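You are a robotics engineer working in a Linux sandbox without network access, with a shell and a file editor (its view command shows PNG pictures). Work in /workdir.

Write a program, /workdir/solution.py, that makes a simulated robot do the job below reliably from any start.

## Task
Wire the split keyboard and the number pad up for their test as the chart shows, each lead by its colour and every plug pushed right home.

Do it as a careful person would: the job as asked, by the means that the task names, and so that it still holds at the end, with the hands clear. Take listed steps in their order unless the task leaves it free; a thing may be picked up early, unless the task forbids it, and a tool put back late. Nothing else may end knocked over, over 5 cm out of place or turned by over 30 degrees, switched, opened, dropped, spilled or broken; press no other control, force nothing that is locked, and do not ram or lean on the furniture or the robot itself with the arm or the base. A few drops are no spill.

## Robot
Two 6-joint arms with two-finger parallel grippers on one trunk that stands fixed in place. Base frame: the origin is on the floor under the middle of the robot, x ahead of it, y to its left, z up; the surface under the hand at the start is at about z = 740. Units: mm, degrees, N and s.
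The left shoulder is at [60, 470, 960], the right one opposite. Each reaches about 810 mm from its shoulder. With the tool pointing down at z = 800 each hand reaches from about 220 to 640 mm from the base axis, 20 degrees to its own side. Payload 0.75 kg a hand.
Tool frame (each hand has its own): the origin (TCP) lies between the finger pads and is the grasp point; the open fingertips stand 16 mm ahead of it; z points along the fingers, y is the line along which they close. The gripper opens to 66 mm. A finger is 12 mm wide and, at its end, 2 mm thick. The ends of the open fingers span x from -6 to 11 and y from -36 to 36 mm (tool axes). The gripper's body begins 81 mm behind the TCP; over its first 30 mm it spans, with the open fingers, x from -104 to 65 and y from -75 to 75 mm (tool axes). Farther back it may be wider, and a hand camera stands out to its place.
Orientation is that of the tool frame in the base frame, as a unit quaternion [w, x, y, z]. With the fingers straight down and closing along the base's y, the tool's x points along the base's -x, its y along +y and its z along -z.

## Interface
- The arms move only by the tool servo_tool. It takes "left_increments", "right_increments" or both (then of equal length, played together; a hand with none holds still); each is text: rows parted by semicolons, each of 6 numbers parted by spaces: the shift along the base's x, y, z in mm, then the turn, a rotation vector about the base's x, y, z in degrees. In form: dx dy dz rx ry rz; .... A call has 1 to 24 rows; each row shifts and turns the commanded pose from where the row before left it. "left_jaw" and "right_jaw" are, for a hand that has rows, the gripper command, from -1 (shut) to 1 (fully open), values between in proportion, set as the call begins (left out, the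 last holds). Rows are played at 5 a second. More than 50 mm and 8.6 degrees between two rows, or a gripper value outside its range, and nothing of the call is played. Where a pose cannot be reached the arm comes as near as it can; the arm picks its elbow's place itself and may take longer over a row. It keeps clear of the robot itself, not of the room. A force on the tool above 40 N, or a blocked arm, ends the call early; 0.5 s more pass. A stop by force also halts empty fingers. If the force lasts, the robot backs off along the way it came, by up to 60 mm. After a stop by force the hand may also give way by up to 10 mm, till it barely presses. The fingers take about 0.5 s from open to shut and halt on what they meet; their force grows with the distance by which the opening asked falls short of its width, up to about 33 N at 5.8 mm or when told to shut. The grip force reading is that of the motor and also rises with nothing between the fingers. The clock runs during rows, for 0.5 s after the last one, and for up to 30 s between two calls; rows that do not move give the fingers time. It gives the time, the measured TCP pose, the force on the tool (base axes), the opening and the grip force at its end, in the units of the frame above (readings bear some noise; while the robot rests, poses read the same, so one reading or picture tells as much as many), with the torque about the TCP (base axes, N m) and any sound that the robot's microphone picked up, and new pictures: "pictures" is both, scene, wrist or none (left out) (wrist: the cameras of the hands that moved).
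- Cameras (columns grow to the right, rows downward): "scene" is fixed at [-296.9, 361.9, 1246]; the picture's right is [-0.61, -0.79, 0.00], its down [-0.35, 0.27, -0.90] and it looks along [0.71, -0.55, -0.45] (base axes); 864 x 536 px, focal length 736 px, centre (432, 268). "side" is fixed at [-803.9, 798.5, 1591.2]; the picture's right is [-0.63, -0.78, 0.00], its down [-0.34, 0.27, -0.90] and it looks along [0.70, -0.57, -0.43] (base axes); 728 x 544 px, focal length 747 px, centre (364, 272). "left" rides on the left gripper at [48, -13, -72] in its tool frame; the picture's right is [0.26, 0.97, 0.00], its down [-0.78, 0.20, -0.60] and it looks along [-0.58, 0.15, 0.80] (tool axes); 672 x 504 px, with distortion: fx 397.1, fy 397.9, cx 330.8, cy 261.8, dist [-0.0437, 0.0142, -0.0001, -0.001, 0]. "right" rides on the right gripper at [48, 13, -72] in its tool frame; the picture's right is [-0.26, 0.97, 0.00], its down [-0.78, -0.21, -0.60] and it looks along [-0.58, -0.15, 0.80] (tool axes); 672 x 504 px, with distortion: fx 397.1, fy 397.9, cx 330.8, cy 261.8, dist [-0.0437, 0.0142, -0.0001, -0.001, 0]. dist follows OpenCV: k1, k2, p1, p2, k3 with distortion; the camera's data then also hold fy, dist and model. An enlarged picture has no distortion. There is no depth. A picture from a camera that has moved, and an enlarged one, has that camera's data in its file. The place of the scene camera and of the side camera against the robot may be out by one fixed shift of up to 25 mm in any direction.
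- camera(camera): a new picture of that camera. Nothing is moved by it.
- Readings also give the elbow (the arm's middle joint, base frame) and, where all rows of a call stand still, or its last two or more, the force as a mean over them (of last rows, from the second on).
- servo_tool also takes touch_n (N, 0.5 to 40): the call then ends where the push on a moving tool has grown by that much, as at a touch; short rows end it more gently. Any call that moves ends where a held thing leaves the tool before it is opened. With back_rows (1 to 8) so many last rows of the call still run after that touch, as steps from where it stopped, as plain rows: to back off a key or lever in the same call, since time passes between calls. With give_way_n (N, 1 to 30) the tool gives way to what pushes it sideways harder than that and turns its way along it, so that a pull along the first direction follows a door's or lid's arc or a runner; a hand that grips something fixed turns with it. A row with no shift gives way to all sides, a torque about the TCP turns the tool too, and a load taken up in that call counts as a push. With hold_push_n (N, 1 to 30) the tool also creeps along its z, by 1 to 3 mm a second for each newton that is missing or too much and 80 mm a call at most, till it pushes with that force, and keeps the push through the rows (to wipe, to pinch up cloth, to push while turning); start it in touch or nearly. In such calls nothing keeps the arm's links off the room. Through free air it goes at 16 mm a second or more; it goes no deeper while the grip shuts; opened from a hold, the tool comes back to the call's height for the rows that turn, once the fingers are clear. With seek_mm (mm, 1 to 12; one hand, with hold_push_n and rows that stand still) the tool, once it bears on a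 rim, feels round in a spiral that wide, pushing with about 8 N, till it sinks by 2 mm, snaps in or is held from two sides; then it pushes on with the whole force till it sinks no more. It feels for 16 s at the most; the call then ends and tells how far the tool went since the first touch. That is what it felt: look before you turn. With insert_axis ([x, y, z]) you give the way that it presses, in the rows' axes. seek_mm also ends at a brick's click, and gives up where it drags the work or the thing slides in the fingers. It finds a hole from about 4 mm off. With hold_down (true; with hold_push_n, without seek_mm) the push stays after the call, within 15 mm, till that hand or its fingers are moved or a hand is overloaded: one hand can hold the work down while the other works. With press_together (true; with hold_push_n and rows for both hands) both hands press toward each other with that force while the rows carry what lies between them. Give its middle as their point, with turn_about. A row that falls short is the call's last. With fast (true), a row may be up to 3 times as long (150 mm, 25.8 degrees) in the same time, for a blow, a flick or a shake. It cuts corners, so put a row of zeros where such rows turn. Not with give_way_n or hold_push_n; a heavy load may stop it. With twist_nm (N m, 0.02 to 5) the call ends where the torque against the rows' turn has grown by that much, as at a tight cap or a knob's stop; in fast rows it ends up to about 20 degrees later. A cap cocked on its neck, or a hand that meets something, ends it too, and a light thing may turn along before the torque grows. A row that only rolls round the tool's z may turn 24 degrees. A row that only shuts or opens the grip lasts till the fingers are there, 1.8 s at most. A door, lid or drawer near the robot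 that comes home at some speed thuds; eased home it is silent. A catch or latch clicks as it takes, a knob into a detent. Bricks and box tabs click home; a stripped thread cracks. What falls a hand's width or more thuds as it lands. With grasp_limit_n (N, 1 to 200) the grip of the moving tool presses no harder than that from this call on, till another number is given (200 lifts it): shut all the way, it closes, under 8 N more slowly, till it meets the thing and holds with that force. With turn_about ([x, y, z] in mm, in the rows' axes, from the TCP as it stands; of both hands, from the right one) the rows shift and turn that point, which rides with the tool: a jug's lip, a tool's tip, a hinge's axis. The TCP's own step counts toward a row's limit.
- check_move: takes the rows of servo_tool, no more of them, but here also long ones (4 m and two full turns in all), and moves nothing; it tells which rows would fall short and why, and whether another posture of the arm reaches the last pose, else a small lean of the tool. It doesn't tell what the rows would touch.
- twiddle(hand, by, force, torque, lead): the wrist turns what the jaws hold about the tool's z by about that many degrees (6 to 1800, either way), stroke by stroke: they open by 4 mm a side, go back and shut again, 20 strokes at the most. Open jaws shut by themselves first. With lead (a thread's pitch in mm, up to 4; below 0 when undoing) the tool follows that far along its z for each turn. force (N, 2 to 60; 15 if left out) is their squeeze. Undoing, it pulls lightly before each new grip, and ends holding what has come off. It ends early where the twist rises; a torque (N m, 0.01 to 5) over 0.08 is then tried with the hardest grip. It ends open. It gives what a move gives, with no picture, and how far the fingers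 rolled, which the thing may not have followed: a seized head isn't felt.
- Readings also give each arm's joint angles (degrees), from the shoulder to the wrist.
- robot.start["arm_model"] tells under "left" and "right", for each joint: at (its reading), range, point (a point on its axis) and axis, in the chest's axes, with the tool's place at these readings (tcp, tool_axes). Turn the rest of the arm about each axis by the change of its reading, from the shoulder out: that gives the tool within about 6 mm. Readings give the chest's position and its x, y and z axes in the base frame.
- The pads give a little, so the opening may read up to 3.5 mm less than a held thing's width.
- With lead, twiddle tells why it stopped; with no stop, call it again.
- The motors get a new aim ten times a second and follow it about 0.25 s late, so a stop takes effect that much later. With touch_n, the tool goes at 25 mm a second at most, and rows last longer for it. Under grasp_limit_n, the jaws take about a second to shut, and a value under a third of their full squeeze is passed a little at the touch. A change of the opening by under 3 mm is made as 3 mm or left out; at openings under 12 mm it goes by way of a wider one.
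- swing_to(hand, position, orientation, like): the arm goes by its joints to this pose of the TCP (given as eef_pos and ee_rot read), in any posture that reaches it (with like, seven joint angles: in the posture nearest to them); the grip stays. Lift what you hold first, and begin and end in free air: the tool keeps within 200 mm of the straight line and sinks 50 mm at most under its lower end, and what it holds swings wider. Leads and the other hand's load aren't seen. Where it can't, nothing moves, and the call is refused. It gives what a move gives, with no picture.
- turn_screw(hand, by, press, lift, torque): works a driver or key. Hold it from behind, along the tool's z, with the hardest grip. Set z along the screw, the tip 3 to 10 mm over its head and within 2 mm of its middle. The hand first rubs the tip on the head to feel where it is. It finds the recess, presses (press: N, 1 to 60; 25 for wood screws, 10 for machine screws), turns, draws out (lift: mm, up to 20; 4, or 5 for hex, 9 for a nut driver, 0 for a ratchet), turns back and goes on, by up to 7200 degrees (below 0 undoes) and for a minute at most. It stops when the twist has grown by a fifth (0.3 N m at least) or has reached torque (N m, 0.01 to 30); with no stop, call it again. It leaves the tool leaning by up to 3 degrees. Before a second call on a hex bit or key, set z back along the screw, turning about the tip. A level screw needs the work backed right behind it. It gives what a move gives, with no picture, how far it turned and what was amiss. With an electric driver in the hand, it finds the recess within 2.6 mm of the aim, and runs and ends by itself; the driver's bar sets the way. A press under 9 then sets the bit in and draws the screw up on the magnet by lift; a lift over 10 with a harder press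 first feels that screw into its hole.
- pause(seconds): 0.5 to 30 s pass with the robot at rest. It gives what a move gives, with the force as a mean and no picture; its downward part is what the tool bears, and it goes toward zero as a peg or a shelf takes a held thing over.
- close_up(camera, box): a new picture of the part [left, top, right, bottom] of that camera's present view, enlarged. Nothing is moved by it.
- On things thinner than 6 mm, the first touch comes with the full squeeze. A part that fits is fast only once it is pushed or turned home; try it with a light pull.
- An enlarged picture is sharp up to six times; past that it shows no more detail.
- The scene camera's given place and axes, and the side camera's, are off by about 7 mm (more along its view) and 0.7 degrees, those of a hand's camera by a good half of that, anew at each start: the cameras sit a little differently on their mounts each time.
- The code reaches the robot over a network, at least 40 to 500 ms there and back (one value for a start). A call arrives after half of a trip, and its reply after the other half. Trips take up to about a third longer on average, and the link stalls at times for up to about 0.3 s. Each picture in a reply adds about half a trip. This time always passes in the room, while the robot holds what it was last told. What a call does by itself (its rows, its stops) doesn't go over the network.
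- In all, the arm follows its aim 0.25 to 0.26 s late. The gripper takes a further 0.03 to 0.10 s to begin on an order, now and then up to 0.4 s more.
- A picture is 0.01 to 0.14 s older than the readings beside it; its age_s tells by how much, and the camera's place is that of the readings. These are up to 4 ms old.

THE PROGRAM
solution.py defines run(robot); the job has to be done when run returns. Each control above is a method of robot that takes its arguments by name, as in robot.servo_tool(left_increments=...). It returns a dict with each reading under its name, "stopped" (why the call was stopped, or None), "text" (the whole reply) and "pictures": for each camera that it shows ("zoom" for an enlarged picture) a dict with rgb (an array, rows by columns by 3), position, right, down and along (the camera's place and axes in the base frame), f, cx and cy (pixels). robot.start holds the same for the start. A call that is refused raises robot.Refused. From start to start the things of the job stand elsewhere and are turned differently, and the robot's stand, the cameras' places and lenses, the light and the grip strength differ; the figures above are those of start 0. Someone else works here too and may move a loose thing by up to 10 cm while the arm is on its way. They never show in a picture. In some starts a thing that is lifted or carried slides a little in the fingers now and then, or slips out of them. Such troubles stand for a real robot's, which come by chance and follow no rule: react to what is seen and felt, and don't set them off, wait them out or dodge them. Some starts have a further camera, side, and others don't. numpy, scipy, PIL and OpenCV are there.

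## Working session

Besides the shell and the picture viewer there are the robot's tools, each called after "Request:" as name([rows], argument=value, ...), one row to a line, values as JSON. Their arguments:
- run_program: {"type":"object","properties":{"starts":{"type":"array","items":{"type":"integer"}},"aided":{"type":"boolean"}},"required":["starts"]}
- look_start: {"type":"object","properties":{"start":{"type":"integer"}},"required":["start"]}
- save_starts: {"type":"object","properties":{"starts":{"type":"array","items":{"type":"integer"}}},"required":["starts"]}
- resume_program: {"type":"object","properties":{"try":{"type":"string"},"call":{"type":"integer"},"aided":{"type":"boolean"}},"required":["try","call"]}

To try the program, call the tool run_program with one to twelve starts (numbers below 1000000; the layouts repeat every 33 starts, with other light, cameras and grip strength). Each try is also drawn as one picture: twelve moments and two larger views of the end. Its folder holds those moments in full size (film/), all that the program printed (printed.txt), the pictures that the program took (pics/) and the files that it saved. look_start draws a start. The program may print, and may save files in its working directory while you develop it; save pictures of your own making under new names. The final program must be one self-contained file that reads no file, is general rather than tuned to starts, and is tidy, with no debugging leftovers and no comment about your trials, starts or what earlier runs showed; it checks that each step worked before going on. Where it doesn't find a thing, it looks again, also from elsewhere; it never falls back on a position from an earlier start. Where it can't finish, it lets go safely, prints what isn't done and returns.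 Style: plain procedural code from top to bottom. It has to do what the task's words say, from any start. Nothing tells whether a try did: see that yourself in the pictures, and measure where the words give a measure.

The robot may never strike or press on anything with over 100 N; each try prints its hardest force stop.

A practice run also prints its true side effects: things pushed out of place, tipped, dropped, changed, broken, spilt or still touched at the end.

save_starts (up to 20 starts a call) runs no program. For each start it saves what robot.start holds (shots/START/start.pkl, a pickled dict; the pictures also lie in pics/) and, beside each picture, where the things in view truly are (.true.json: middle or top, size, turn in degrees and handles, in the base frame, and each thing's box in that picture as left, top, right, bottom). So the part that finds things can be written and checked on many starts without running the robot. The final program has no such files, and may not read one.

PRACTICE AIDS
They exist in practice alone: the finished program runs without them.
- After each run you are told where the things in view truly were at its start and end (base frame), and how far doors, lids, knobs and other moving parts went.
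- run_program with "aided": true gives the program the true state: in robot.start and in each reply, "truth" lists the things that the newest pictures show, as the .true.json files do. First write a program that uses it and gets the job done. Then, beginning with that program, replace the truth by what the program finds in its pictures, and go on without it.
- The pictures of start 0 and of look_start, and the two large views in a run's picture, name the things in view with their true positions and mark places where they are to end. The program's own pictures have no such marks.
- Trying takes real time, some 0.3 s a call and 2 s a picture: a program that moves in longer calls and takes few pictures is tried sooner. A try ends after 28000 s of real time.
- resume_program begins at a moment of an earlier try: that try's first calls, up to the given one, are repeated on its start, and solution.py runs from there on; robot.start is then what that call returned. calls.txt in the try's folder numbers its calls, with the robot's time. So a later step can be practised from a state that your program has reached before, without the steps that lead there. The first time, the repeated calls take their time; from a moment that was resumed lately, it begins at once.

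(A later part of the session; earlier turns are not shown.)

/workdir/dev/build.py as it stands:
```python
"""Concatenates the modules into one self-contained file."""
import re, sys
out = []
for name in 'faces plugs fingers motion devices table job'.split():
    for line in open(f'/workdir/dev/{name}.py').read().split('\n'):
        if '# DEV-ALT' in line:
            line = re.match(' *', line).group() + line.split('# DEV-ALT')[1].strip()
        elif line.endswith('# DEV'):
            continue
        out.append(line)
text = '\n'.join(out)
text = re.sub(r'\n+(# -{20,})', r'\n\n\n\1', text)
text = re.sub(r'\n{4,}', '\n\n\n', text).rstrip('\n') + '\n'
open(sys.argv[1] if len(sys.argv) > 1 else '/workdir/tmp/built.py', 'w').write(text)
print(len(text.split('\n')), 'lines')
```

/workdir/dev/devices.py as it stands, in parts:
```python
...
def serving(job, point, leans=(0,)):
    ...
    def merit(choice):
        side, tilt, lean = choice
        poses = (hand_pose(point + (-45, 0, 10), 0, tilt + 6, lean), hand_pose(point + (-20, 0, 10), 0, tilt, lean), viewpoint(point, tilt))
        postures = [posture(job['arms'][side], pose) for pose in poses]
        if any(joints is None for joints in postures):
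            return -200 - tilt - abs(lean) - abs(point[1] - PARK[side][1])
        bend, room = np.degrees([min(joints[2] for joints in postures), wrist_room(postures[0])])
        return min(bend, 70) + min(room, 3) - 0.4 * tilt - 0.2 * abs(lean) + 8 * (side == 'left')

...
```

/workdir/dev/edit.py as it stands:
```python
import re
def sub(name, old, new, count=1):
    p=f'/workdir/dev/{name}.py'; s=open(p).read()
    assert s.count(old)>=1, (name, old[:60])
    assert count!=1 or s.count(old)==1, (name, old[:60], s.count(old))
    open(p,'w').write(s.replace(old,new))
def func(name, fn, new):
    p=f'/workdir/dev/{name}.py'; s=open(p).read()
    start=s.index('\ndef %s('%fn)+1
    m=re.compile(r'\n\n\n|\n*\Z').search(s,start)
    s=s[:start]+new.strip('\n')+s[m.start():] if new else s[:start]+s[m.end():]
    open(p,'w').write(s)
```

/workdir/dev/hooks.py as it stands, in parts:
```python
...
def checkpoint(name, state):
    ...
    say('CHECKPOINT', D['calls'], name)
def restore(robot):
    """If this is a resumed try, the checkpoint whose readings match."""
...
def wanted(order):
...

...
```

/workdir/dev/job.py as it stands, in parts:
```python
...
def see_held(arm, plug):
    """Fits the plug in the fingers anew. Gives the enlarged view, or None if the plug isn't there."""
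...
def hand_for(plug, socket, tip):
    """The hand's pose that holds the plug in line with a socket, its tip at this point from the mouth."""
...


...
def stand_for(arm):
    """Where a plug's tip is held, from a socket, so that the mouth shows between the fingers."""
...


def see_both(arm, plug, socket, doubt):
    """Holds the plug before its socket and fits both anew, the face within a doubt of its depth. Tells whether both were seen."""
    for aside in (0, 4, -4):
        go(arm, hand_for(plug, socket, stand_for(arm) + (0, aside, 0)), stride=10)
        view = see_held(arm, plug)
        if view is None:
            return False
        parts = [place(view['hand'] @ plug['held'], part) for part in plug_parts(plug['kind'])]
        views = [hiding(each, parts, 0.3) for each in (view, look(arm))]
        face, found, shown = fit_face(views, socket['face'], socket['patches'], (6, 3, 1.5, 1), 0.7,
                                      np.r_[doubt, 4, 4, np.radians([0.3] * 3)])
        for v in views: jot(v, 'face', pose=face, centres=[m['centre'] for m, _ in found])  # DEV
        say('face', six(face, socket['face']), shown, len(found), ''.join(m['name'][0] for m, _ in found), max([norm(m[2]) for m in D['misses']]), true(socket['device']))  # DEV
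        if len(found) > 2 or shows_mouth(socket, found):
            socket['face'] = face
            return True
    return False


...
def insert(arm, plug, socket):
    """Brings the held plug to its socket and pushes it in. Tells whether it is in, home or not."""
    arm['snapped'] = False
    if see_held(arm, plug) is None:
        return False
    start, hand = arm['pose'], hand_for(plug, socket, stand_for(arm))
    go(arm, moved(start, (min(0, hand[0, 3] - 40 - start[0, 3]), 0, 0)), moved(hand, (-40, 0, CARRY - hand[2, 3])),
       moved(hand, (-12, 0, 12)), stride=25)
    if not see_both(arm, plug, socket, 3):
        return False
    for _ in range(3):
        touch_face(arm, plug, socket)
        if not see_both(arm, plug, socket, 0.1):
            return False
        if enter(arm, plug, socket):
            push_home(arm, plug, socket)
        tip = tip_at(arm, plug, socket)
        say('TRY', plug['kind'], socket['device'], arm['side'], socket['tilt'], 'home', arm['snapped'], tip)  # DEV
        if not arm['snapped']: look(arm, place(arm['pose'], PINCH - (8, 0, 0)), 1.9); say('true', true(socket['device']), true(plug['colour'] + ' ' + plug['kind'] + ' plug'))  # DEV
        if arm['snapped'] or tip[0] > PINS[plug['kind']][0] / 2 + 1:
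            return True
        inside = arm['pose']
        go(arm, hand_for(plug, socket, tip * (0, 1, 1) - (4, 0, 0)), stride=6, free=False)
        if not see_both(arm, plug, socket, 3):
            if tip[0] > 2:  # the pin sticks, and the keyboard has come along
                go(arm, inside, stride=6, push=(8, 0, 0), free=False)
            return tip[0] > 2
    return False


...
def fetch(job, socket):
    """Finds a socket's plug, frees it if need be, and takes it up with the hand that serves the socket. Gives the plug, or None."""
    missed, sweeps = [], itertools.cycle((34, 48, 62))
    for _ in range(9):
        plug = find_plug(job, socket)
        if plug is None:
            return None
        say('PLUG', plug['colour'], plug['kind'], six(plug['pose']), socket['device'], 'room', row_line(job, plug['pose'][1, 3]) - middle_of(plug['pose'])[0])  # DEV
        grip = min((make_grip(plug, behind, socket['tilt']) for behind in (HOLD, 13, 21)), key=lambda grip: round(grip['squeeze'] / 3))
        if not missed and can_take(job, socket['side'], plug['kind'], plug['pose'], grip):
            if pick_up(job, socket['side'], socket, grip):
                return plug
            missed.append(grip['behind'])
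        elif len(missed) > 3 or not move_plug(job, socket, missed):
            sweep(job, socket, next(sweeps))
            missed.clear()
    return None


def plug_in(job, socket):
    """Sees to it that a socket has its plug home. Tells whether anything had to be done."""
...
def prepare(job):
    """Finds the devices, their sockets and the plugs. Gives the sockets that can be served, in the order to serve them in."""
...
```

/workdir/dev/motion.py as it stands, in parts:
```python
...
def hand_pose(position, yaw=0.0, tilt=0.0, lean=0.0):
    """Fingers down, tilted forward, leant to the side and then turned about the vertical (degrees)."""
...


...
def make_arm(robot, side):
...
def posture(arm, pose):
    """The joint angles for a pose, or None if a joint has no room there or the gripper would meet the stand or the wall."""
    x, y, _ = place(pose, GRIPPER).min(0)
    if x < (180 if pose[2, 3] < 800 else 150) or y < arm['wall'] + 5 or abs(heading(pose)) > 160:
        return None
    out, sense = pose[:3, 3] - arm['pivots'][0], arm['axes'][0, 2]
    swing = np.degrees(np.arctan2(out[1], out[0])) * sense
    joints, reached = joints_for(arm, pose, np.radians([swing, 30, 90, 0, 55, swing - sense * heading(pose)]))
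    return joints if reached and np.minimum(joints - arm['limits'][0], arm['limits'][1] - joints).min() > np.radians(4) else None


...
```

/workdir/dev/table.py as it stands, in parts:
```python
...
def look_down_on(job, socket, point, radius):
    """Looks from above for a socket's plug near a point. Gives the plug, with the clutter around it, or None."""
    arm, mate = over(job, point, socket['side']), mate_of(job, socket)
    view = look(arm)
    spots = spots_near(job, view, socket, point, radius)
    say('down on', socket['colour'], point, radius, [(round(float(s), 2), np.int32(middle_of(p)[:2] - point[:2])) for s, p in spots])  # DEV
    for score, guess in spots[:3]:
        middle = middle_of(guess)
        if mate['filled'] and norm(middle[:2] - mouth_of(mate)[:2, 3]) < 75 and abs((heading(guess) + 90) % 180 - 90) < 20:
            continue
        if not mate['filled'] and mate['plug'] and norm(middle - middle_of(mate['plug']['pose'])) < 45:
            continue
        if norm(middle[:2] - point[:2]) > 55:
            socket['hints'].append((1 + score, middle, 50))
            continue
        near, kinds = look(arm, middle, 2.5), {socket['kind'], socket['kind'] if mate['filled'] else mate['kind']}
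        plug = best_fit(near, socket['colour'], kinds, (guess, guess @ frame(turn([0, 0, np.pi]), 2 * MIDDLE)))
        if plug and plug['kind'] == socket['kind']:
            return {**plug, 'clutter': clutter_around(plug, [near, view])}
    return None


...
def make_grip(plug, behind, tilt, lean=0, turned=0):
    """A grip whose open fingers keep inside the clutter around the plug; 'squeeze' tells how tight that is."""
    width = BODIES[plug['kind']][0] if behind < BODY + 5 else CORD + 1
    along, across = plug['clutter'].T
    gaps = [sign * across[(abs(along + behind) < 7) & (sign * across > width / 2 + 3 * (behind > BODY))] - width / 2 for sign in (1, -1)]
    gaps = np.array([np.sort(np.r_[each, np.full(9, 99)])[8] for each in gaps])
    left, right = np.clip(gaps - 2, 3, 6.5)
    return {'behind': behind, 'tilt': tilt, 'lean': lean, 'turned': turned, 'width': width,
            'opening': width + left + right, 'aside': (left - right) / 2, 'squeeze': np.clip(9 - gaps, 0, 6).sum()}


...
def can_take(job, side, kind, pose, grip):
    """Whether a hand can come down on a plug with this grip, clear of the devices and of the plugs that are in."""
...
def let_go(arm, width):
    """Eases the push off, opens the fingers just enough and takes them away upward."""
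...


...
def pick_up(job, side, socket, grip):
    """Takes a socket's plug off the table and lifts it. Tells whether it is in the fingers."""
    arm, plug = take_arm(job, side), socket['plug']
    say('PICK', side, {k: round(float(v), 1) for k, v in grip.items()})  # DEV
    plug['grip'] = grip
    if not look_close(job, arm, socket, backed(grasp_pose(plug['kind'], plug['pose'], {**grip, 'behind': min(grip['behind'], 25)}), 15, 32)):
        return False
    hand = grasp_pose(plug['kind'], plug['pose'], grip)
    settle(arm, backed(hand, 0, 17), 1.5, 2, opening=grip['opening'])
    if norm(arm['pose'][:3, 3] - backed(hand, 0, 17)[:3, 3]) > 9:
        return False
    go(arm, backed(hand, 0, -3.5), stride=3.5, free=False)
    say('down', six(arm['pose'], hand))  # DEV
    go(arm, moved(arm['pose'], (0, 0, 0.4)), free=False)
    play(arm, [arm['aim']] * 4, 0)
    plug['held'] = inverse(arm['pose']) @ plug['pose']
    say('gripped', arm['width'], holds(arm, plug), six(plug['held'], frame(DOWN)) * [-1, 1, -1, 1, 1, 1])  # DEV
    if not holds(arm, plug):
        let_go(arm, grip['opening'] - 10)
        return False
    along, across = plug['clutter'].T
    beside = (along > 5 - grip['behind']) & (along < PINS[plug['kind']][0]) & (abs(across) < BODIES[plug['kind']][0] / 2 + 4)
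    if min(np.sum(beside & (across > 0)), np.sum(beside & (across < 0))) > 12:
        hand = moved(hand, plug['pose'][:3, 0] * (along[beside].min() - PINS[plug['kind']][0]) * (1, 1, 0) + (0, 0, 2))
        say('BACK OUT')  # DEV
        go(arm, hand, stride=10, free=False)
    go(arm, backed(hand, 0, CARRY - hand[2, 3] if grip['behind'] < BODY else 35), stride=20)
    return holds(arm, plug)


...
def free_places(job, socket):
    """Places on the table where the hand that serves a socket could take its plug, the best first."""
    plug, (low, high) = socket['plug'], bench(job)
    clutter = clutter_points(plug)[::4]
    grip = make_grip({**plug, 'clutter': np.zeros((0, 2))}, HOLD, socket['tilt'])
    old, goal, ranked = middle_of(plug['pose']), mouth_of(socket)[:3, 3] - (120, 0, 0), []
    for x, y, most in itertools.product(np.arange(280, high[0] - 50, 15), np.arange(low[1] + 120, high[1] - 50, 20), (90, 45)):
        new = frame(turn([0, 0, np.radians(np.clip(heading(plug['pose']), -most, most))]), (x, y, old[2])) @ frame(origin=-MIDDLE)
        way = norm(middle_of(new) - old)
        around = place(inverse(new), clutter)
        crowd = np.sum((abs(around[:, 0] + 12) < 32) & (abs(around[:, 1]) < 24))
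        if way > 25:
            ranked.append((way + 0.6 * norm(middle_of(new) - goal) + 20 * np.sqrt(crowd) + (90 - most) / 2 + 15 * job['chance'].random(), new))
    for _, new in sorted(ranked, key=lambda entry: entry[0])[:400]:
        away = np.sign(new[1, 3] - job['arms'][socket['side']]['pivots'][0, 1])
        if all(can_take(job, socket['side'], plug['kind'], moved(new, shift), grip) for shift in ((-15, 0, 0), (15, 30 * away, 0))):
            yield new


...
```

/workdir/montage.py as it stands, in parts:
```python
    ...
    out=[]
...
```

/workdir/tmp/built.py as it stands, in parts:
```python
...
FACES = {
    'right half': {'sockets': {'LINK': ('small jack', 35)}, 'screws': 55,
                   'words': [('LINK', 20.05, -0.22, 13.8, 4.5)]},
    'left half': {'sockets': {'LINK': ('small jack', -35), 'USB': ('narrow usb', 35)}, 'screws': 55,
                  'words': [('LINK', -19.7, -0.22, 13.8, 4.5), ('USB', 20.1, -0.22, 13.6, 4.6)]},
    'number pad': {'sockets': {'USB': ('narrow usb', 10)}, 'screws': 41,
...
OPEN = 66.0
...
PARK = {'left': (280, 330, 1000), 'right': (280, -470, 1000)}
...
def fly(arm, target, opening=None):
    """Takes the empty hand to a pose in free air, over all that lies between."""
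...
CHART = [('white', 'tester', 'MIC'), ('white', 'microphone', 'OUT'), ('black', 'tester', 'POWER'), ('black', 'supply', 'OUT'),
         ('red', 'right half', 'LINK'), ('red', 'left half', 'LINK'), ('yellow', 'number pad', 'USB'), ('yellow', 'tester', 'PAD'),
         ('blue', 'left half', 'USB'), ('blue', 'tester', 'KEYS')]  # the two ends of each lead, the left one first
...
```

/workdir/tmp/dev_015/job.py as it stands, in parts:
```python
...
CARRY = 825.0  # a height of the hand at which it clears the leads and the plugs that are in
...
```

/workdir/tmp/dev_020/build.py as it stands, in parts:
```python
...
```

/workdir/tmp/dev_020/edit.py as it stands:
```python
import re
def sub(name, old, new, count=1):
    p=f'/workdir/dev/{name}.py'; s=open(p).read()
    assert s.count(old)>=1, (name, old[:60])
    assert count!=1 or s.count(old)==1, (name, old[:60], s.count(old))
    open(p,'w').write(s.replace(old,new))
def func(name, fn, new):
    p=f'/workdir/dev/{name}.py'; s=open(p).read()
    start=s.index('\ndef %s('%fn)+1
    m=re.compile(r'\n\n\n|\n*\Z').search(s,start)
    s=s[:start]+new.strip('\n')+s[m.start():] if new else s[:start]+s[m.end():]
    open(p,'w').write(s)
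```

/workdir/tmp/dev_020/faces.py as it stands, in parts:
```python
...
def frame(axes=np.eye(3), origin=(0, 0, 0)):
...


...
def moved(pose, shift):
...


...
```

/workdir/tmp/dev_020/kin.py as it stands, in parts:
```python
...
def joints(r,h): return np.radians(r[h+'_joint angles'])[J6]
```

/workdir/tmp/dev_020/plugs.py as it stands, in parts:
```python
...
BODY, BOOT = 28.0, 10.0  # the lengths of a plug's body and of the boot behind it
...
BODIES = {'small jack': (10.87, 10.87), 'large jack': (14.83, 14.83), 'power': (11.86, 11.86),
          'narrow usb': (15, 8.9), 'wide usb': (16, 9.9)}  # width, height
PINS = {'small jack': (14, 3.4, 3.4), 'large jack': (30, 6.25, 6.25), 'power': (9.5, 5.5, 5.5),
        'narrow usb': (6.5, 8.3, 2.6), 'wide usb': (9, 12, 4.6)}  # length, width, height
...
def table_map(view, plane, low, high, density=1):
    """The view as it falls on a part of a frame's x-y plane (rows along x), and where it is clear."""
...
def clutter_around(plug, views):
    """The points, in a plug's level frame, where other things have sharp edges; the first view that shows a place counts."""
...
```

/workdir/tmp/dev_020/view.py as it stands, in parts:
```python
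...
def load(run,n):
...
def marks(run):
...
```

```bash
cd /workdir/dev && python - <<'EOF'
from edit import *
sub('devices', "tilt + 6, lean", "tilt + 9, lean")
sub('motion', "    return joints if reached and np.minimum(joints - arm['limits'][0], arm['limits'][1] - joints).min() > np.radians(4) else None", "    room = np.minimum(joints - arm['limits'][0], arm['limits'][1] - joints).min()\n    return joints if reached and room > np.radians(4) and joints[4] > 0 else None")
EOF
cat view.py; ls ../runs/020_start4/v | grep png | tr '\n' ' ' | cut -c1-100 >/dev/null; ls ../runs/020_start4/v | grep -E '^03[5-9].*png' | tr '\n' ' '
```

```text
"""view.py RUN n1,n2,.. [cols] [w] : pictures with overlays"""
import sys,pickle; sys.path.insert(0,'/workdir/dev'); sys.path.insert(0,'/workdir')
from job import *
from montage import montage
def load(run,n):
    import os
    while not os.path.exists(f'/workdir/runs/{run}/v/{n:04d}.pkl'): n+=1
    m=pickle.load(open(f'/workdir/runs/{run}/v/{n:04d}.pkl','rb')); rgb=cv2.imread(f'/workdir/runs/{run}/v/{n:04d}.png')[:,:,::-1].copy()
    rgb=rgb.astype(np.float32); m.update(rgb=rgb,soft=cv2.GaussianBlur(rgb,(0,0),1.0),grey=rgb.mean(2),clear=np.ones(rgb.shape[:2],np.float32))
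    return hiding(m,[place(m['hand'],f) for f in both_fingers(FINGER,m['width'])],0.4)
def marks(run):
    out=[]
    try:
        with open(f'/workdir/runs/{run}/marks.pkl','rb') as f:
            while True: out.append(pickle.load(f))
    except (EOFError,FileNotFoundError): return out
def line(im,pts,c,closed=True): cv2.polylines(im,[np.int32(np.reshape(pts,(-1,2))*16)],closed,c,1,cv2.LINE_AA,4)
def overlay(v,ms,gain=1.4):
    im=np.clip(v['rgb'][:,:,::-1]*gain,0,255).astype(np.uint8).copy()
    for n,tag,d in ms:
        if n!=v['n']: continue
        if tag=='plug':
            for part in plug_parts(d['kind']): line(im,cv2.convexHull(pixels(v,place(d['pose'],part)).astype(np.float32)),(0,255,0))
            if d.get('hidden'):
                for f in both_fingers(FINGER,v['width']): line(im,cv2.convexHull(pixels(v,place(v['hand'],f)).astype(np.float32)),(255,128,0))
        if tag=='face':
            cs=d.get('centres',[])
            for c in d.get('shown',[]): cv2.circle(im,tuple(np.int32(pixels(v,place(d['pose'],c)))),6,(0,0,255),1)
            for c in cs: cv2.circle(im,tuple(np.int32(pixels(v,place(d['pose'],c)))),3,(0,255,255),-1)
        if tag=='points':
            for c in d['points']: cv2.circle(im,tuple(np.int32(pixels(v,c))),3,(255,0,255),-1)
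    return im[::-1,::-1]
if __name__=='__main__':
    ims=[];lab=[];rest=[]
    for a in sys.argv[1:]:
        if ':' not in a: rest.append(a); continue
        run,ns=a.split(':'); run=run.replace('_','_start'); ms=marks(run)
        for n in ns.split(','):
            v=load(run,int(n.rstrip('p'))); ims.append(overlay(v,[] if n.endswith('p') else ms)); lab.append(a.split(':')[0]+' '+str(v['n']))
    cols=int(rest[0]) if rest else 3; w=int(rest[1]) if len(rest)>1 else 500
    cv2.imwrite('/workdir/tmp/m.png',montage(ims,cols,(w,w*3//4),lab))
0350.png 0351.png 0353.png 0354.png 0356.png 0372.png 0373.png 0375.png 0382.png 0385.png 0386.png 0390.png 0391.png 
```

```bash
cd /workdir/dev && python view.py 020_4:372p,373p,375p,382p 2 560
```

```text
(no output)
```

View /workdir/tmp/m.png

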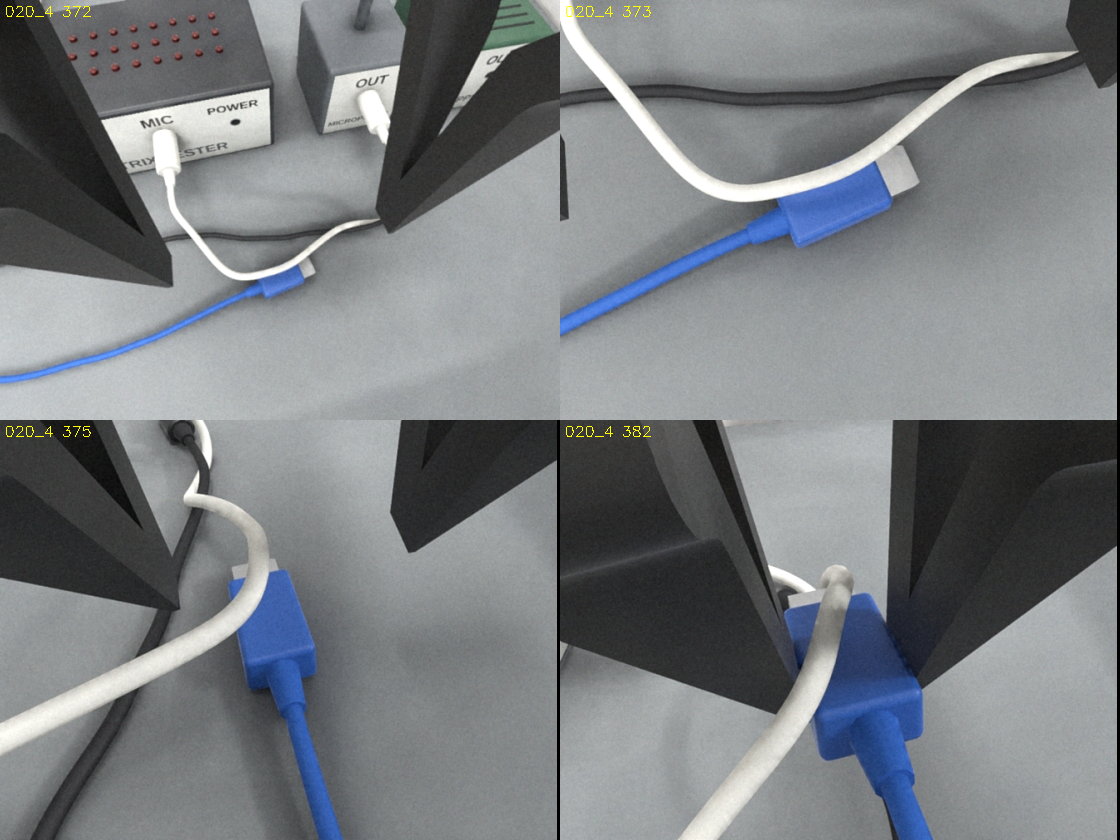

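```bash
cd /workdir/dev && cat > d17.py <<'EOF'
import sys; sys.path.insert(0,'/workdir/dev')
from view import *
import glob,os
def covered(view, plug, pose):
    width, height = BODIES[plug['kind']]
    rgb, clear = table_map(view, pose @ frame(origin=(0, 0, 0.4 * height)), (2 - BODY, -0.35 * width), (-1.5, 0.35 * width), 2)
    shade = np.log(rgb + 25)
    own = np.median(shade[clear > 0], 0) if clear.any() else 0
    shade = shade - own
    hue = np.ptp(shade, axis=2)
    return hue * clear, shade.mean(2) * clear, rgb
rows=[]
for run in sorted(glob.glob('/workdir/runs/0[12][90]_start*')):
    run=os.path.basename(run)
    if run[:3] not in ('019','020'): continue
    for n,tag,d in marks(run):
        if tag=='plug' and d['quality']>0.48 and (d.get('hidden') or d['pose'][2,3]<760):
            v=load(run,n); hue,level,rgb=covered(v,d,d['pose'])
            rows.append((run,n,d['colour'],bool(d.get('hidden')),np.percentile(hue,92),np.percentile(level,92),np.percentile(level,8),rgb))
pickle.dump(rows,open('/workdir/tmp/cov.pkl','wb'))
for c in TINTS:
  for h in (False,True):
    R=[r for r in rows if r[2]==c and r[3]==h]; A=np.array([r[4:7] for r in R])
    print(c,h,len(R),'hue',np.percentile(A[:,0],[50,80,90,95,100]).round(2),'bright',np.percentile(A[:,1],[50,80,90,95,100]).round(2),'dark',np.percentile(A[:,2],[50,20,10,5,0]).round(2))
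R=sorted(rows,key=lambda r:-max(r[4]/0.35,r[5]/0.5,-r[6]/0.5))[:60]
ims=[]
for r in R:
    im=cv2.resize(np.uint8(np.clip(r[7][:,:,::-1]*1.3,0,255)),(60,110)); im=cv2.copyMakeBorder(im,0,36,0,34,cv2.BORDER_CONSTANT)
    cv2.putText(im,r[0][1:3]+'_'+r[0][9:]+' '+str(r[1]),(0,122),0,0.38,(255,255,255)); cv2.putText(im,'%.1f %.1f %.1f%s'%(*r[4:7],'H'*r[3]),(0,138),0,0.36,(255,255,255)); ims.append(im)
cv2.imwrite('/workdir/tmp/m.png',np.vstack([np.hstack(ims[k:k+12]) for k in range(0,60,12)]))
EOF
python d17.py
```

```text
red False 126 hue [0.12 0.17 0.21 0.23 0.34] bright [0.1  0.16 0.2  0.21 0.23] dark [-0.13 -0.2  -0.23 -0.24 -0.35]
red True 72 hue [0.12 0.16 0.17 0.18 0.25] bright [0.19 0.26 0.3  0.32 0.39] dark [-0.27 -0.33 -0.34 -0.35 -0.39]
yellow False 193 hue [0.05 0.1  0.15 0.19 1.77] bright [0.06 0.1  0.15 0.18 0.34] dark [-0.05 -0.08 -0.12 -0.16 -0.4 ]
yellow True 73 hue [0.11 0.18 0.21 0.21 0.4 ] bright [0.12 0.21 0.27 0.33 0.35] dark [-0.11 -0.17 -0.2  -0.3  -0.33]
blue False 87 hue [0.04 0.06 0.65 0.73 0.76] bright [0.05 0.07 0.09 0.12 0.62] dark [-0.06 -0.08 -0.12 -0.39 -0.54]
blue True 107 hue [0.11 0.15 0.18 0.7  0.75] bright [0.14 0.24 0.3  0.51 0.55] dark [-0.12 -0.21 -0.22 -0.23 -0.32]
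white False 63 hue [0.01 0.02 0.02 0.02 0.03] bright [0.04 0.06 0.07 0.08 0.12] dark [-0.08 -0.1  -0.12 -0.15 -0.18]
white True 31 hue [0.01 0.02 0.02 0.02 0.02] bright [0.17 0.22 0.26 0.29 0.35] dark [-0.17 -0.29 -0.29 -0.31 -0.34]
black False 44 hue [0.03 0.04 0.04 0.09 0.49] bright [0.12 0.16 0.18 0.2  0.44] dark [-0.16 -0.27 -0.29 -0.33 -0.36]
black True 26 hue [0.03 0.04 0.04 0.05 0.05] bright [0.19 0.22 0.24 0.28 0.34] dark [-0.22 -0.25 -0.28 -0.31 -0.39]
```

View /workdir/tmp/m.png

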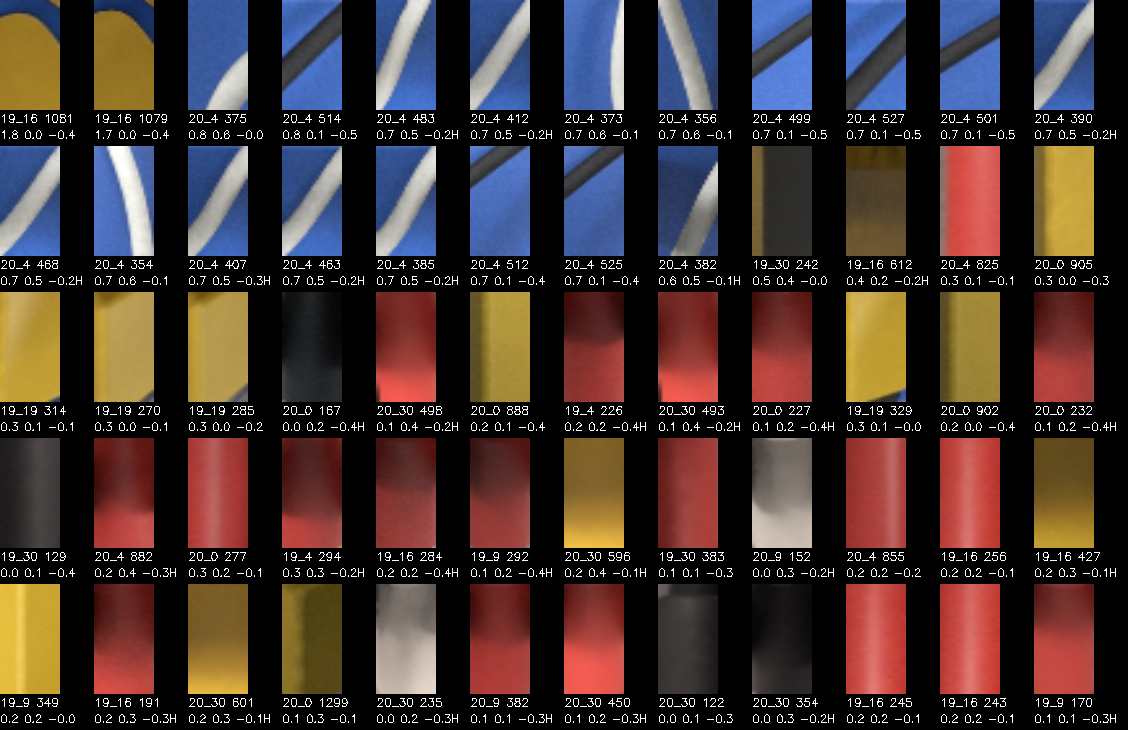

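```bash
cd /workdir/dev && cat >> plugs.py <<'EOF'


def cover_on(view, kind, pose):
    """For each small spot of a plug's back that shows another colour, how far it lies behind the shoulder."""
    width, height = BODIES[kind]
    rgb, clear = table_map(view, pose @ frame(origin=(0, 0, 0.4 * height)), (2 - BODY, -0.35 * width), (-1.5, 0.35 * width), 2)
    shade = np.log(rgb + 25)
    shade -= np.median(shade[clear == clear.max()], 0)
    return BODY - 2 - np.nonzero(clear * ((np.ptp(shade, axis=2) > 0.52) | (abs(shade.mean(2)) > 0.75)))[0] / 2


def is_covered(cover, behind):
    """Whether another lead lies on a plug where the fingers would pinch it, and would be caught between them."""
    return np.sum(abs(cover - behind) < 8) > 30
EOF
cat > /tmp/e4.py <<'EOF'
from edit import *
sub('table', "return {**plug, 'clutter': clutter_around(plug, [near, view])}", "return {**plug, 'clutter': clutter_around(plug, [near, view]), 'cover': cover_on(near, plug['kind'], plug['pose'])}")
sub('table', "'aside': (left - right) / 2, 'squeeze': np.clip(9 - gaps, 0, 6).sum()}", "'aside': (left - right) / 2,\n            'squeeze': np.clip(9 - gaps, 0, 6).sum() + 16 * is_covered(plug['cover'], behind)}")
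sub('table', "{**plug, 'clutter': np.zeros((0, 2))}", "{**plug, 'clutter': np.zeros((0, 2)), 'cover': np.zeros(0)}")
sub('table', """    if min(np.sum(beside & (across > 0)), np.sum(beside & (across < 0))) > 12:
        hand = moved(hand, plug['pose'][:3, 0] * (along[beside].min() - PINS[plug['kind']][0]) * (1, 1, 0) + (0, 0, 2))
""", """    if min(np.sum(beside & (across > 0)), np.sum(beside & (across < 0))) > 12 or len(plug['cover']) > 30:  # it lies under a lead
        back = np.r_[-along[beside], plug['cover']].max() + PINS[plug['kind']][0]
        hand = moved(hand, plug['pose'][:3, 0] * (-back, -back, 0) + (0, 0, 2))
""")
sub('job', "if not missed and can_take(job, socket['side']", "if not missed and grip['squeeze'] < 14 and can_take(job, socket['side']")
sub('job', """    if see_held(arm, plug) is None:
        return False
    start, hand = arm['pose'], hand_for(plug, socket, stand_for(arm))
    go(arm, moved(start, (min(0, hand[0, 3] - 40 - start[0, 3]), 0, 0)), moved(hand, (-40, 0, CARRY - hand[2, 3])),
       moved(hand, (-12, 0, 12)), stride=25)
    if not see_both(arm, plug, socket, 3):
        return False
""", """    view = see_held(arm, plug)
    if view is None or is_covered(cover_on(view, plug['kind'], view['hand'] @ plug['held']), plug['grip']['behind']):
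        return False
    start, hand = arm['pose'], moved(hand_for(plug, socket, stand_for(arm)), (-12, 0, 12))
    go(arm, moved(start, (min(0, hand[0, 3] - 28 - start[0, 3]), 0, 0)), moved(hand, (-28, 0, CARRY - hand[2, 3])), hand, stride=25)
    say('carried', arm['pose'][:3, 3] - hand[:3, 3])  # DEV
    if norm(arm['pose'][:3, 3] - hand[:3, 3]) > 22 or not see_both(arm, plug, socket, 3):
        return False
""")
EOF
PYTHONPATH=. python /tmp/e4.py
cat > d18.py <<'EOF'
import sys; sys.path.insert(0,'/workdir/dev')
from view import *
for run,n,c,h,*_ in pickle.load(open('/workdir/tmp/cov.pkl','rb')):
    if max(_[0]/0.35,_[1]/0.5,-_[2]/0.5)<0.45: continue
    d=[d for k,t,d in marks(run) if k==n and t=='plug' and d['quality']>0.48][0]
    cv=cover_on(load(run,n),d['kind'],d['pose'])
    if len(cv)>10: print(run,n,c,h,len(cv),[int(is_covered(cv,b)) for b in (9,17,24)],end=' | ')
EOF
python d18.py
```

```text
019_start0 561 yellow True 15 [0, 0, 0] | 019_start16 1079 yellow False 183 [0, 1, 1] | 019_start16 1081 yellow False 203 [0, 1, 1] | 019_start19 285 yellow False 28 [0, 0, 0] | 019_start19 329 yellow False 35 [1, 0, 0] | 019_start30 242 black False 49 [0, 1, 0] | 020_start0 1286 yellow False 42 [1, 0, 0] | 020_start4 354 blue False 401 [1, 1, 1] | 020_start4 356 blue False 422 [1, 1, 1] | 020_start4 373 blue False 200 [1, 1, 1] | 020_start4 375 blue False 243 [1, 1, 0] | 020_start4 382 blue True 315 [1, 1, 1] | 020_start4 385 blue True 403 [1, 1, 1] | 020_start4 390 blue True 393 [1, 1, 1] | 020_start4 407 blue True 400 [1, 1, 1] | 020_start4 412 blue True 396 [1, 1, 1] | 020_start4 463 blue True 370 [1, 1, 1] | 020_start4 468 blue True 375 [1, 1, 1] | 020_start4 483 blue True 389 [1, 1, 1] | 020_start4 499 blue False 232 [1, 1, 1] | 020_start4 501 blue False 203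 [1, 1, 1] | 020_start4 512 blue False 134 [0, 1, 1] | 020_start4 514 blue False 293 [1, 1, 1] | 020_start4 525 blue False 176 [0, 1, 1] | 020_start4 527 blue False 328 [1, 1, 1] | 020_start4 825 red False 49 [0, 1, 0] | 
```

```bash
cd /workdir/dev && cat > /tmp/e5.py <<'EOF'
from edit import *
sub('plugs', "np.sum(abs(cover - behind) < 8) > 30", "np.sum(abs(cover - behind) < 8) > 60")
sub('table', "len(plug['cover']) > 30", "len(plug['cover']) > 60")
func('job', 'run', '''
def wire_up(job, order):
    """Goes through the sockets, and again as long as any of them needed work: a plug may have been pulled out meanwhile."""
    for _ in range(4):
        busy = False
        for socket in order:
            if job.get('at') not in (None, (socket['colour'], socket['device'])): continue  # DEV
            job['at'] = (socket['colour'], socket['device']); checkpoint(socket['colour'] + ' ' + socket['device'], job); job['at'] = None  # DEV
            busy |= plug_in(job, socket)
            say('RESULT', socket['colour'], socket['device'], socket['home'])  # DEV
            if D['calls'] > 1500: return  # DEV
        if not busy:
            return


def run(robot):
    robot = Spy(robot)  # DEV
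    job = {'arms': {side: make_arm(robot, side) for side in PARK}, 'chance': np.random.default_rng(0), 'sockets': []}
    for colour, device, label in CHART:
        kind, across = FACES[device]['sockets'][label]
        job['sockets'].append({'colour': colour, 'device': device, 'label': label, 'kind': kind, 'across': across,
                               'filled': False, 'home': False, 'plug': None, 'hints': []})
    job = restore(robot) or job  # DEV
    try:
        job['order'] = prepare(job) if 'order' not in job else job['order']  # DEV
        wire_up(job, wanted(job['order']))  # DEV-ALT wire_up(job, prepare(job))
    except robot.Refused as refusal:
        print('Stopped, as the robot refused a call:', refusal)
        for arm in job['arms'].values():
            if arm['pose'][2, 3] < CARRY + 10:
                let_go(arm, 16)
    for side, arm in job['arms'].items():
        fly(arm, hand_pose(PARK[side]), OPEN)
    for socket in job['sockets']:
        if not socket['home']:
            print('Not done: the %(colour)s lead is not in the %(label)s socket of the %(device)s.' % socket)
''')
EOF
PYTHONPATH=. python /tmp/e5.py; python build.py; python -c "
import sys; sys.path.insert(0,'/workdir/tmp'); import built"; grep -n "twist\|'sag'\|elbow_bend" *.py | grep -v '^[abcdtm][0-9]' | head; cat ../solution.py
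```

```text
1478 lines
mv.py:13:        if a<=m['n']<=b: print(m['n'],m['side'][0],m['pose'][:3,3],'want',np.degrees(m['want']),'got',np.degrees(m['got']),'sag',np.degrees(m['sag']),str(m['stopped'])[:20])
import sys; sys.path.insert(0,'/workdir/dev'); from job import *
```

Request:
run_program(starts=[0,19,1,5], aided=true)

```text
start 0: the program ran to its end; ended at 827 s after 642 calls; force stops 1, the hardest at 44 N; side effects: none; picture: runs/021_start0/film.png
truly, at the start (base frame, mm): red test lead middle [428.0, 57.0, 743.0]; red small jack plug middle [404.0, 209.0, 745.0], turned 9.0 degrees; red small jack plug middle [453.0, -95.0, 745.0], turned -171.0 degrees; blue test lead middle [278.0, -84.0, 742.0]; blue narrow usb plug middle [271.0, 155.0, 744.0], turned 7.0 degrees; yellow test lead middle [315.0, 58.0, 743.0]; yellow narrow usb plug middle [278.0, 219.0, 744.0], turned 15.0 degrees; yellow wide usb plug middle [351.0, -105.0, 745.0], turned -167.0 degrees; white test lead middle [411.0, -300.0, 743.0]; white large jack plug middle [416.0, -133.0, 747.0], turned -2.0 degrees; white large jack plug middle [407.0, -467.0, 747.0], turned 178.0 degrees; black test lead middle [295.0, -406.0, 743.0]; black power plug middle [298.0, -230.0, 746.0], turned -1.0 degrees; black power plug middle [294.0, -583.0, 746.0], turned 179.0 degrees; left keyboard half middle [522.0, 25.0, 786.0], turned 90.0 degrees; number pad middle [517.0, -106.0, 786.0], turned 88.0 degrees
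truly, at the end (base frame, mm): red test lead middle [367.0, 92.0, 765.0]; red small jack plug middle [441.0, 134.0, 778.0], turned -91.0 degrees; red small jack plug middle [459.0, 60.0, 780.0], turned -90.0 degrees; blue test lead middle [372.0, -171.0, 755.0]; blue narrow usb plug middle [455.0, -10.0, 780.0], turned -89.0 degrees; blue wide usb plug middle [455.0, -256.0, 780.0], turned -89.0 degrees; yellow test lead middle [368.0, -167.0, 764.0]; yellow narrow usb plug middle [455.0, -117.0, 780.0], turned -90.0 degrees; yellow wide usb plug middle [455.0, -208.0, 780.0], turned -90.0 degrees; white test lead middle [397.0, -363.0, 760.0]; white large jack plug middle [466.0, -304.0, 780.0], turned -89.0 degrees; white large jack plug middle [466.0, -447.0, 780.0], turned -90.0 degrees; black test lead middle [374.0, -453.0, 764.0]; black power plug middle [456.0, -352.0, 780.0], turned -90.0 degrees; black power plug middle [456.0, -547.0, 780.0], turned -90.0 degrees; right keyboard half middle [505.0, 169.0, 785.0], turned 90.0 degrees

start 19: the program ran to its end; ended at 1255 s after 991 calls; force stops 0; side effects: none; picture: runs/021_start19/film.png
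truly, at the start (base frame, mm): red test lead middle [439.0, 130.0, 743.0]; red small jack plug middle [441.0, 284.0, 745.0], turned -1.0 degrees; red small jack plug middle [438.0, -24.0, 745.0], turned 180.0 degrees; blue test lead middle [292.0, 52.0, 742.0]; blue narrow usb plug middle [280.0, 292.0, 744.0], turned 3.0 degrees; blue wide usb plug middle [303.0, -189.0, 745.0], turned -177.0 degrees; yellow test lead middle [375.0, 132.0, 743.0]; yellow narrow usb plug middle [387.0, 297.0, 744.0], turned -4.0 degrees; yellow wide usb plug middle [362.0, -34.0, 745.0], turned 176.0 degrees; white test lead middle [438.0, -275.0, 743.0]; white large jack plug middle [441.0, -108.0, 747.0], turned -1.0 degrees; white large jack plug middle [438.0, -442.0, 747.0], turned 180.0 degrees; black test lead middle [303.0, -387.0, 743.0]; black power plug middle [349.0, -217.0, 746.0], turned -15.0 degrees; black power plug middle [257.0, -558.0, 746.0], turned 165.0 degrees; left keyboard half middle [522.0, 75.0, 786.0], turned 90.0 degrees
truly, at the end (base frame, mm): red test lead middle [372.0, 73.0, 774.0]; red small jack plug middle [454.0, 139.0, 780.0], turned -70.0 degrees; red small jack plug middle [440.0, 87.0, 780.0], turned -77.0 degrees; blue test lead middle [338.0, -96.0, 759.0]; blue narrow usb plug middle [453.0, 18.0, 780.0], turned -77.0 degrees; blue wide usb plug middle [455.0, -206.0, 780.0], turned -90.0 degrees; yellow test lead middle [369.0, -111.0, 761.0]; yellow narrow usb plug middle [455.0, -60.0, 780.0], turned -90.0 degrees; yellow wide usb plug middle [455.0, -158.0, 780.0], turned -90.0 degrees; white test lead middle [378.0, -329.0, 765.0]; white large jack plug middle [466.0, -254.0, 780.0], turned -90.0 degrees; white large jack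 plug middle [466.0, -397.0, 780.0], turned -90.0 degrees; black test lead middle [374.0, -403.0, 766.0]; black power plug middle [456.0, -302.0, 780.0], turned -90.0 degrees; black power plug middle [456.0, -497.0, 780.0], turned -90.0 degrees; right keyboard half middle [503.0, 194.0, 786.0], turned 110.0 degrees

start 1: the program ran to its end; ended at 2180 s after 1600 calls; force stops 22, the hardest at 58 N; side effects: none; picture: runs/021_start1/film.png
truly, at the start (base frame, mm): red test lead middle [460.0, 142.0, 743.0]; red small jack plug middle [467.0, 296.0, 745.0], turned -3.0 degrees; red small jack plug middle [455.0, -12.0, 745.0], turned 178.0 degrees; blue test lead middle [285.0, -109.0, 742.0]; blue narrow usb plug middle [295.0, 131.0, 744.0], turned -2.0 degrees; blue wide usb plug middle [276.0, -350.0, 745.0], turned 178.0 degrees; yellow test lead middle [323.0, 27.0, 743.0]; yellow narrow usb plug middle [323.0, 193.0, 744.0], turned 0.0 degrees; yellow wide usb plug middle [322.0, -139.0, 745.0], turned 180.0 degrees; white test lead middle [406.0, -274.0, 743.0]; white large jack plug middle [393.0, -107.0, 747.0], turned 5.0 degrees; white large jack plug middle [421.0, -440.0, 747.0], turned -175.0 degrees; black test lead middle [249.0, -243.0, 743.0]; black power plug middle [250.0, -67.0, 746.0], turned 0.0 degrees; black power plug middle [249.0, -420.0, 746.0], turned 180.0 degrees; left keyboard half middle [522.0, 75.0, 786.0], turned 90.0 degrees
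truly, at the end (base frame, mm): red test lead middle [366.0, 143.0, 767.0]; red small jack plug middle [441.0, 184.0, 778.0], turned -90.0 degrees; red small jack plug middle [459.0, 110.0, 780.0], turned -90.0 degrees; blue test lead middle [341.0, -127.0, 754.0]; blue narrow usb plug middle [455.0, 38.0, 779.0], turned -84.0 degrees; blue wide usb plug middle [401.0, -222.0, 746.0], turned -85.0 degrees; yellow test lead middle [340.0, -232.0, 751.0]; yellow narrow usb plug middle [430.0, -166.0, 744.0], turned -80.0 degrees; yellow wide usb plug middle [329.0, -190.0, 745.0], turned -49.0 degrees; white test lead middle [382.0, -306.0, 767.0]; white large jack plug middle [466.0, -254.0, 780.0], turned -90.0 degrees; white large jack plug middle [464.0, -397.0, 780.0], turned -90.0 degrees; black test lead middle [373.0, -402.0, 769.0]; black power plug middle [456.0, -302.0, 780.0], turned -90.0 degrees; black power plug middle [456.0, -497.0, 780.0], turned -91.0 degrees; right keyboard half middle [505.0, 219.0, 785.0], turned 90.0 degrees
Not done: the yellow lead is not in the PAD socket of the tester.

start 5: the program ran to its end; ended at 1149 s after 719 calls; force stops 1, the hardest at 58 N; side effects: none; picture: runs/021_start5/film.png
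truly, at the start (base frame, mm): red test lead middle [347.0, 118.0, 743.0]; red small jack plug middle [375.0, 269.0, 745.0], turned -10.0 degrees; red small jack plug middle [320.0, -34.0, 745.0], turned 170.0 degrees; blue test lead middle [238.0, 62.0, 742.0]; blue narrow usb plug middle [256.0, 302.0, 744.0], turned 0.0 degrees; blue wide usb plug middle [219.0, -179.0, 745.0], turned 176.0 degrees; yellow test lead middle [251.0, 69.0, 744.0]; yellow narrow usb plug middle [226.0, 233.0, 744.0], turned 4.0 degrees; yellow wide usb plug middle [279.0, -95.0, 745.0], turned -174.0 degrees; white test lead middle [349.0, -334.0, 743.0]; white large jack plug middle [334.0, -168.0, 747.0], turned 5.0 degrees; white large jack plug middle [366.0, -500.0, 747.0], turned -175.0 degrees; black test lead middle [270.0, -366.0, 743.0]; black power plug middle [288.0, -190.0, 746.0], turned -6.0 degrees; black power plug middle [254.0, -542.0, 746.0], turned 174.0 degrees; number pad middle [460.0, -57.0, 786.0], turned 94.0 degrees
truly, at the end (base frame, mm): red test lead middle [324.0, 146.0, 768.0]; red small jack plug middle [409.0, 185.0, 780.0], turned -90.0 degrees; red small jack plug middle [409.0, 120.0, 780.0], turned -90.0 degrees; blue test lead middle [294.0, -73.0, 759.0]; blue narrow usb plug middle [405.0, 50.0, 780.0], turned -90.0 degrees; blue wide usb plug middle [405.0, -206.0, 780.0], turned -90.0 degrees; yellow test lead middle [318.0, -116.0, 762.0]; yellow narrow usb plug middle [405.0, -67.0, 780.0], turned -90.0 degrees; yellow wide usb plug middle [405.0, -158.0, 780.0], turned -90.0 degrees; white test lead middle [326.0, -324.0, 769.0]; white large jack plug middle [416.0, -254.0, 780.0], turned -90.0 degrees; white large jack plug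 middle [416.0, -397.0, 780.0], turned 100.0 degrees; black test lead middle [324.0, -403.0, 765.0]; black power plug middle [406.0, -302.0, 780.0], turned -89.0 degrees; black power plug middle [406.0, -497.0, 780.0], turned -90.0 degrees; right keyboard half middle [473.0, 220.0, 786.0], turned 90.0 degrees
```

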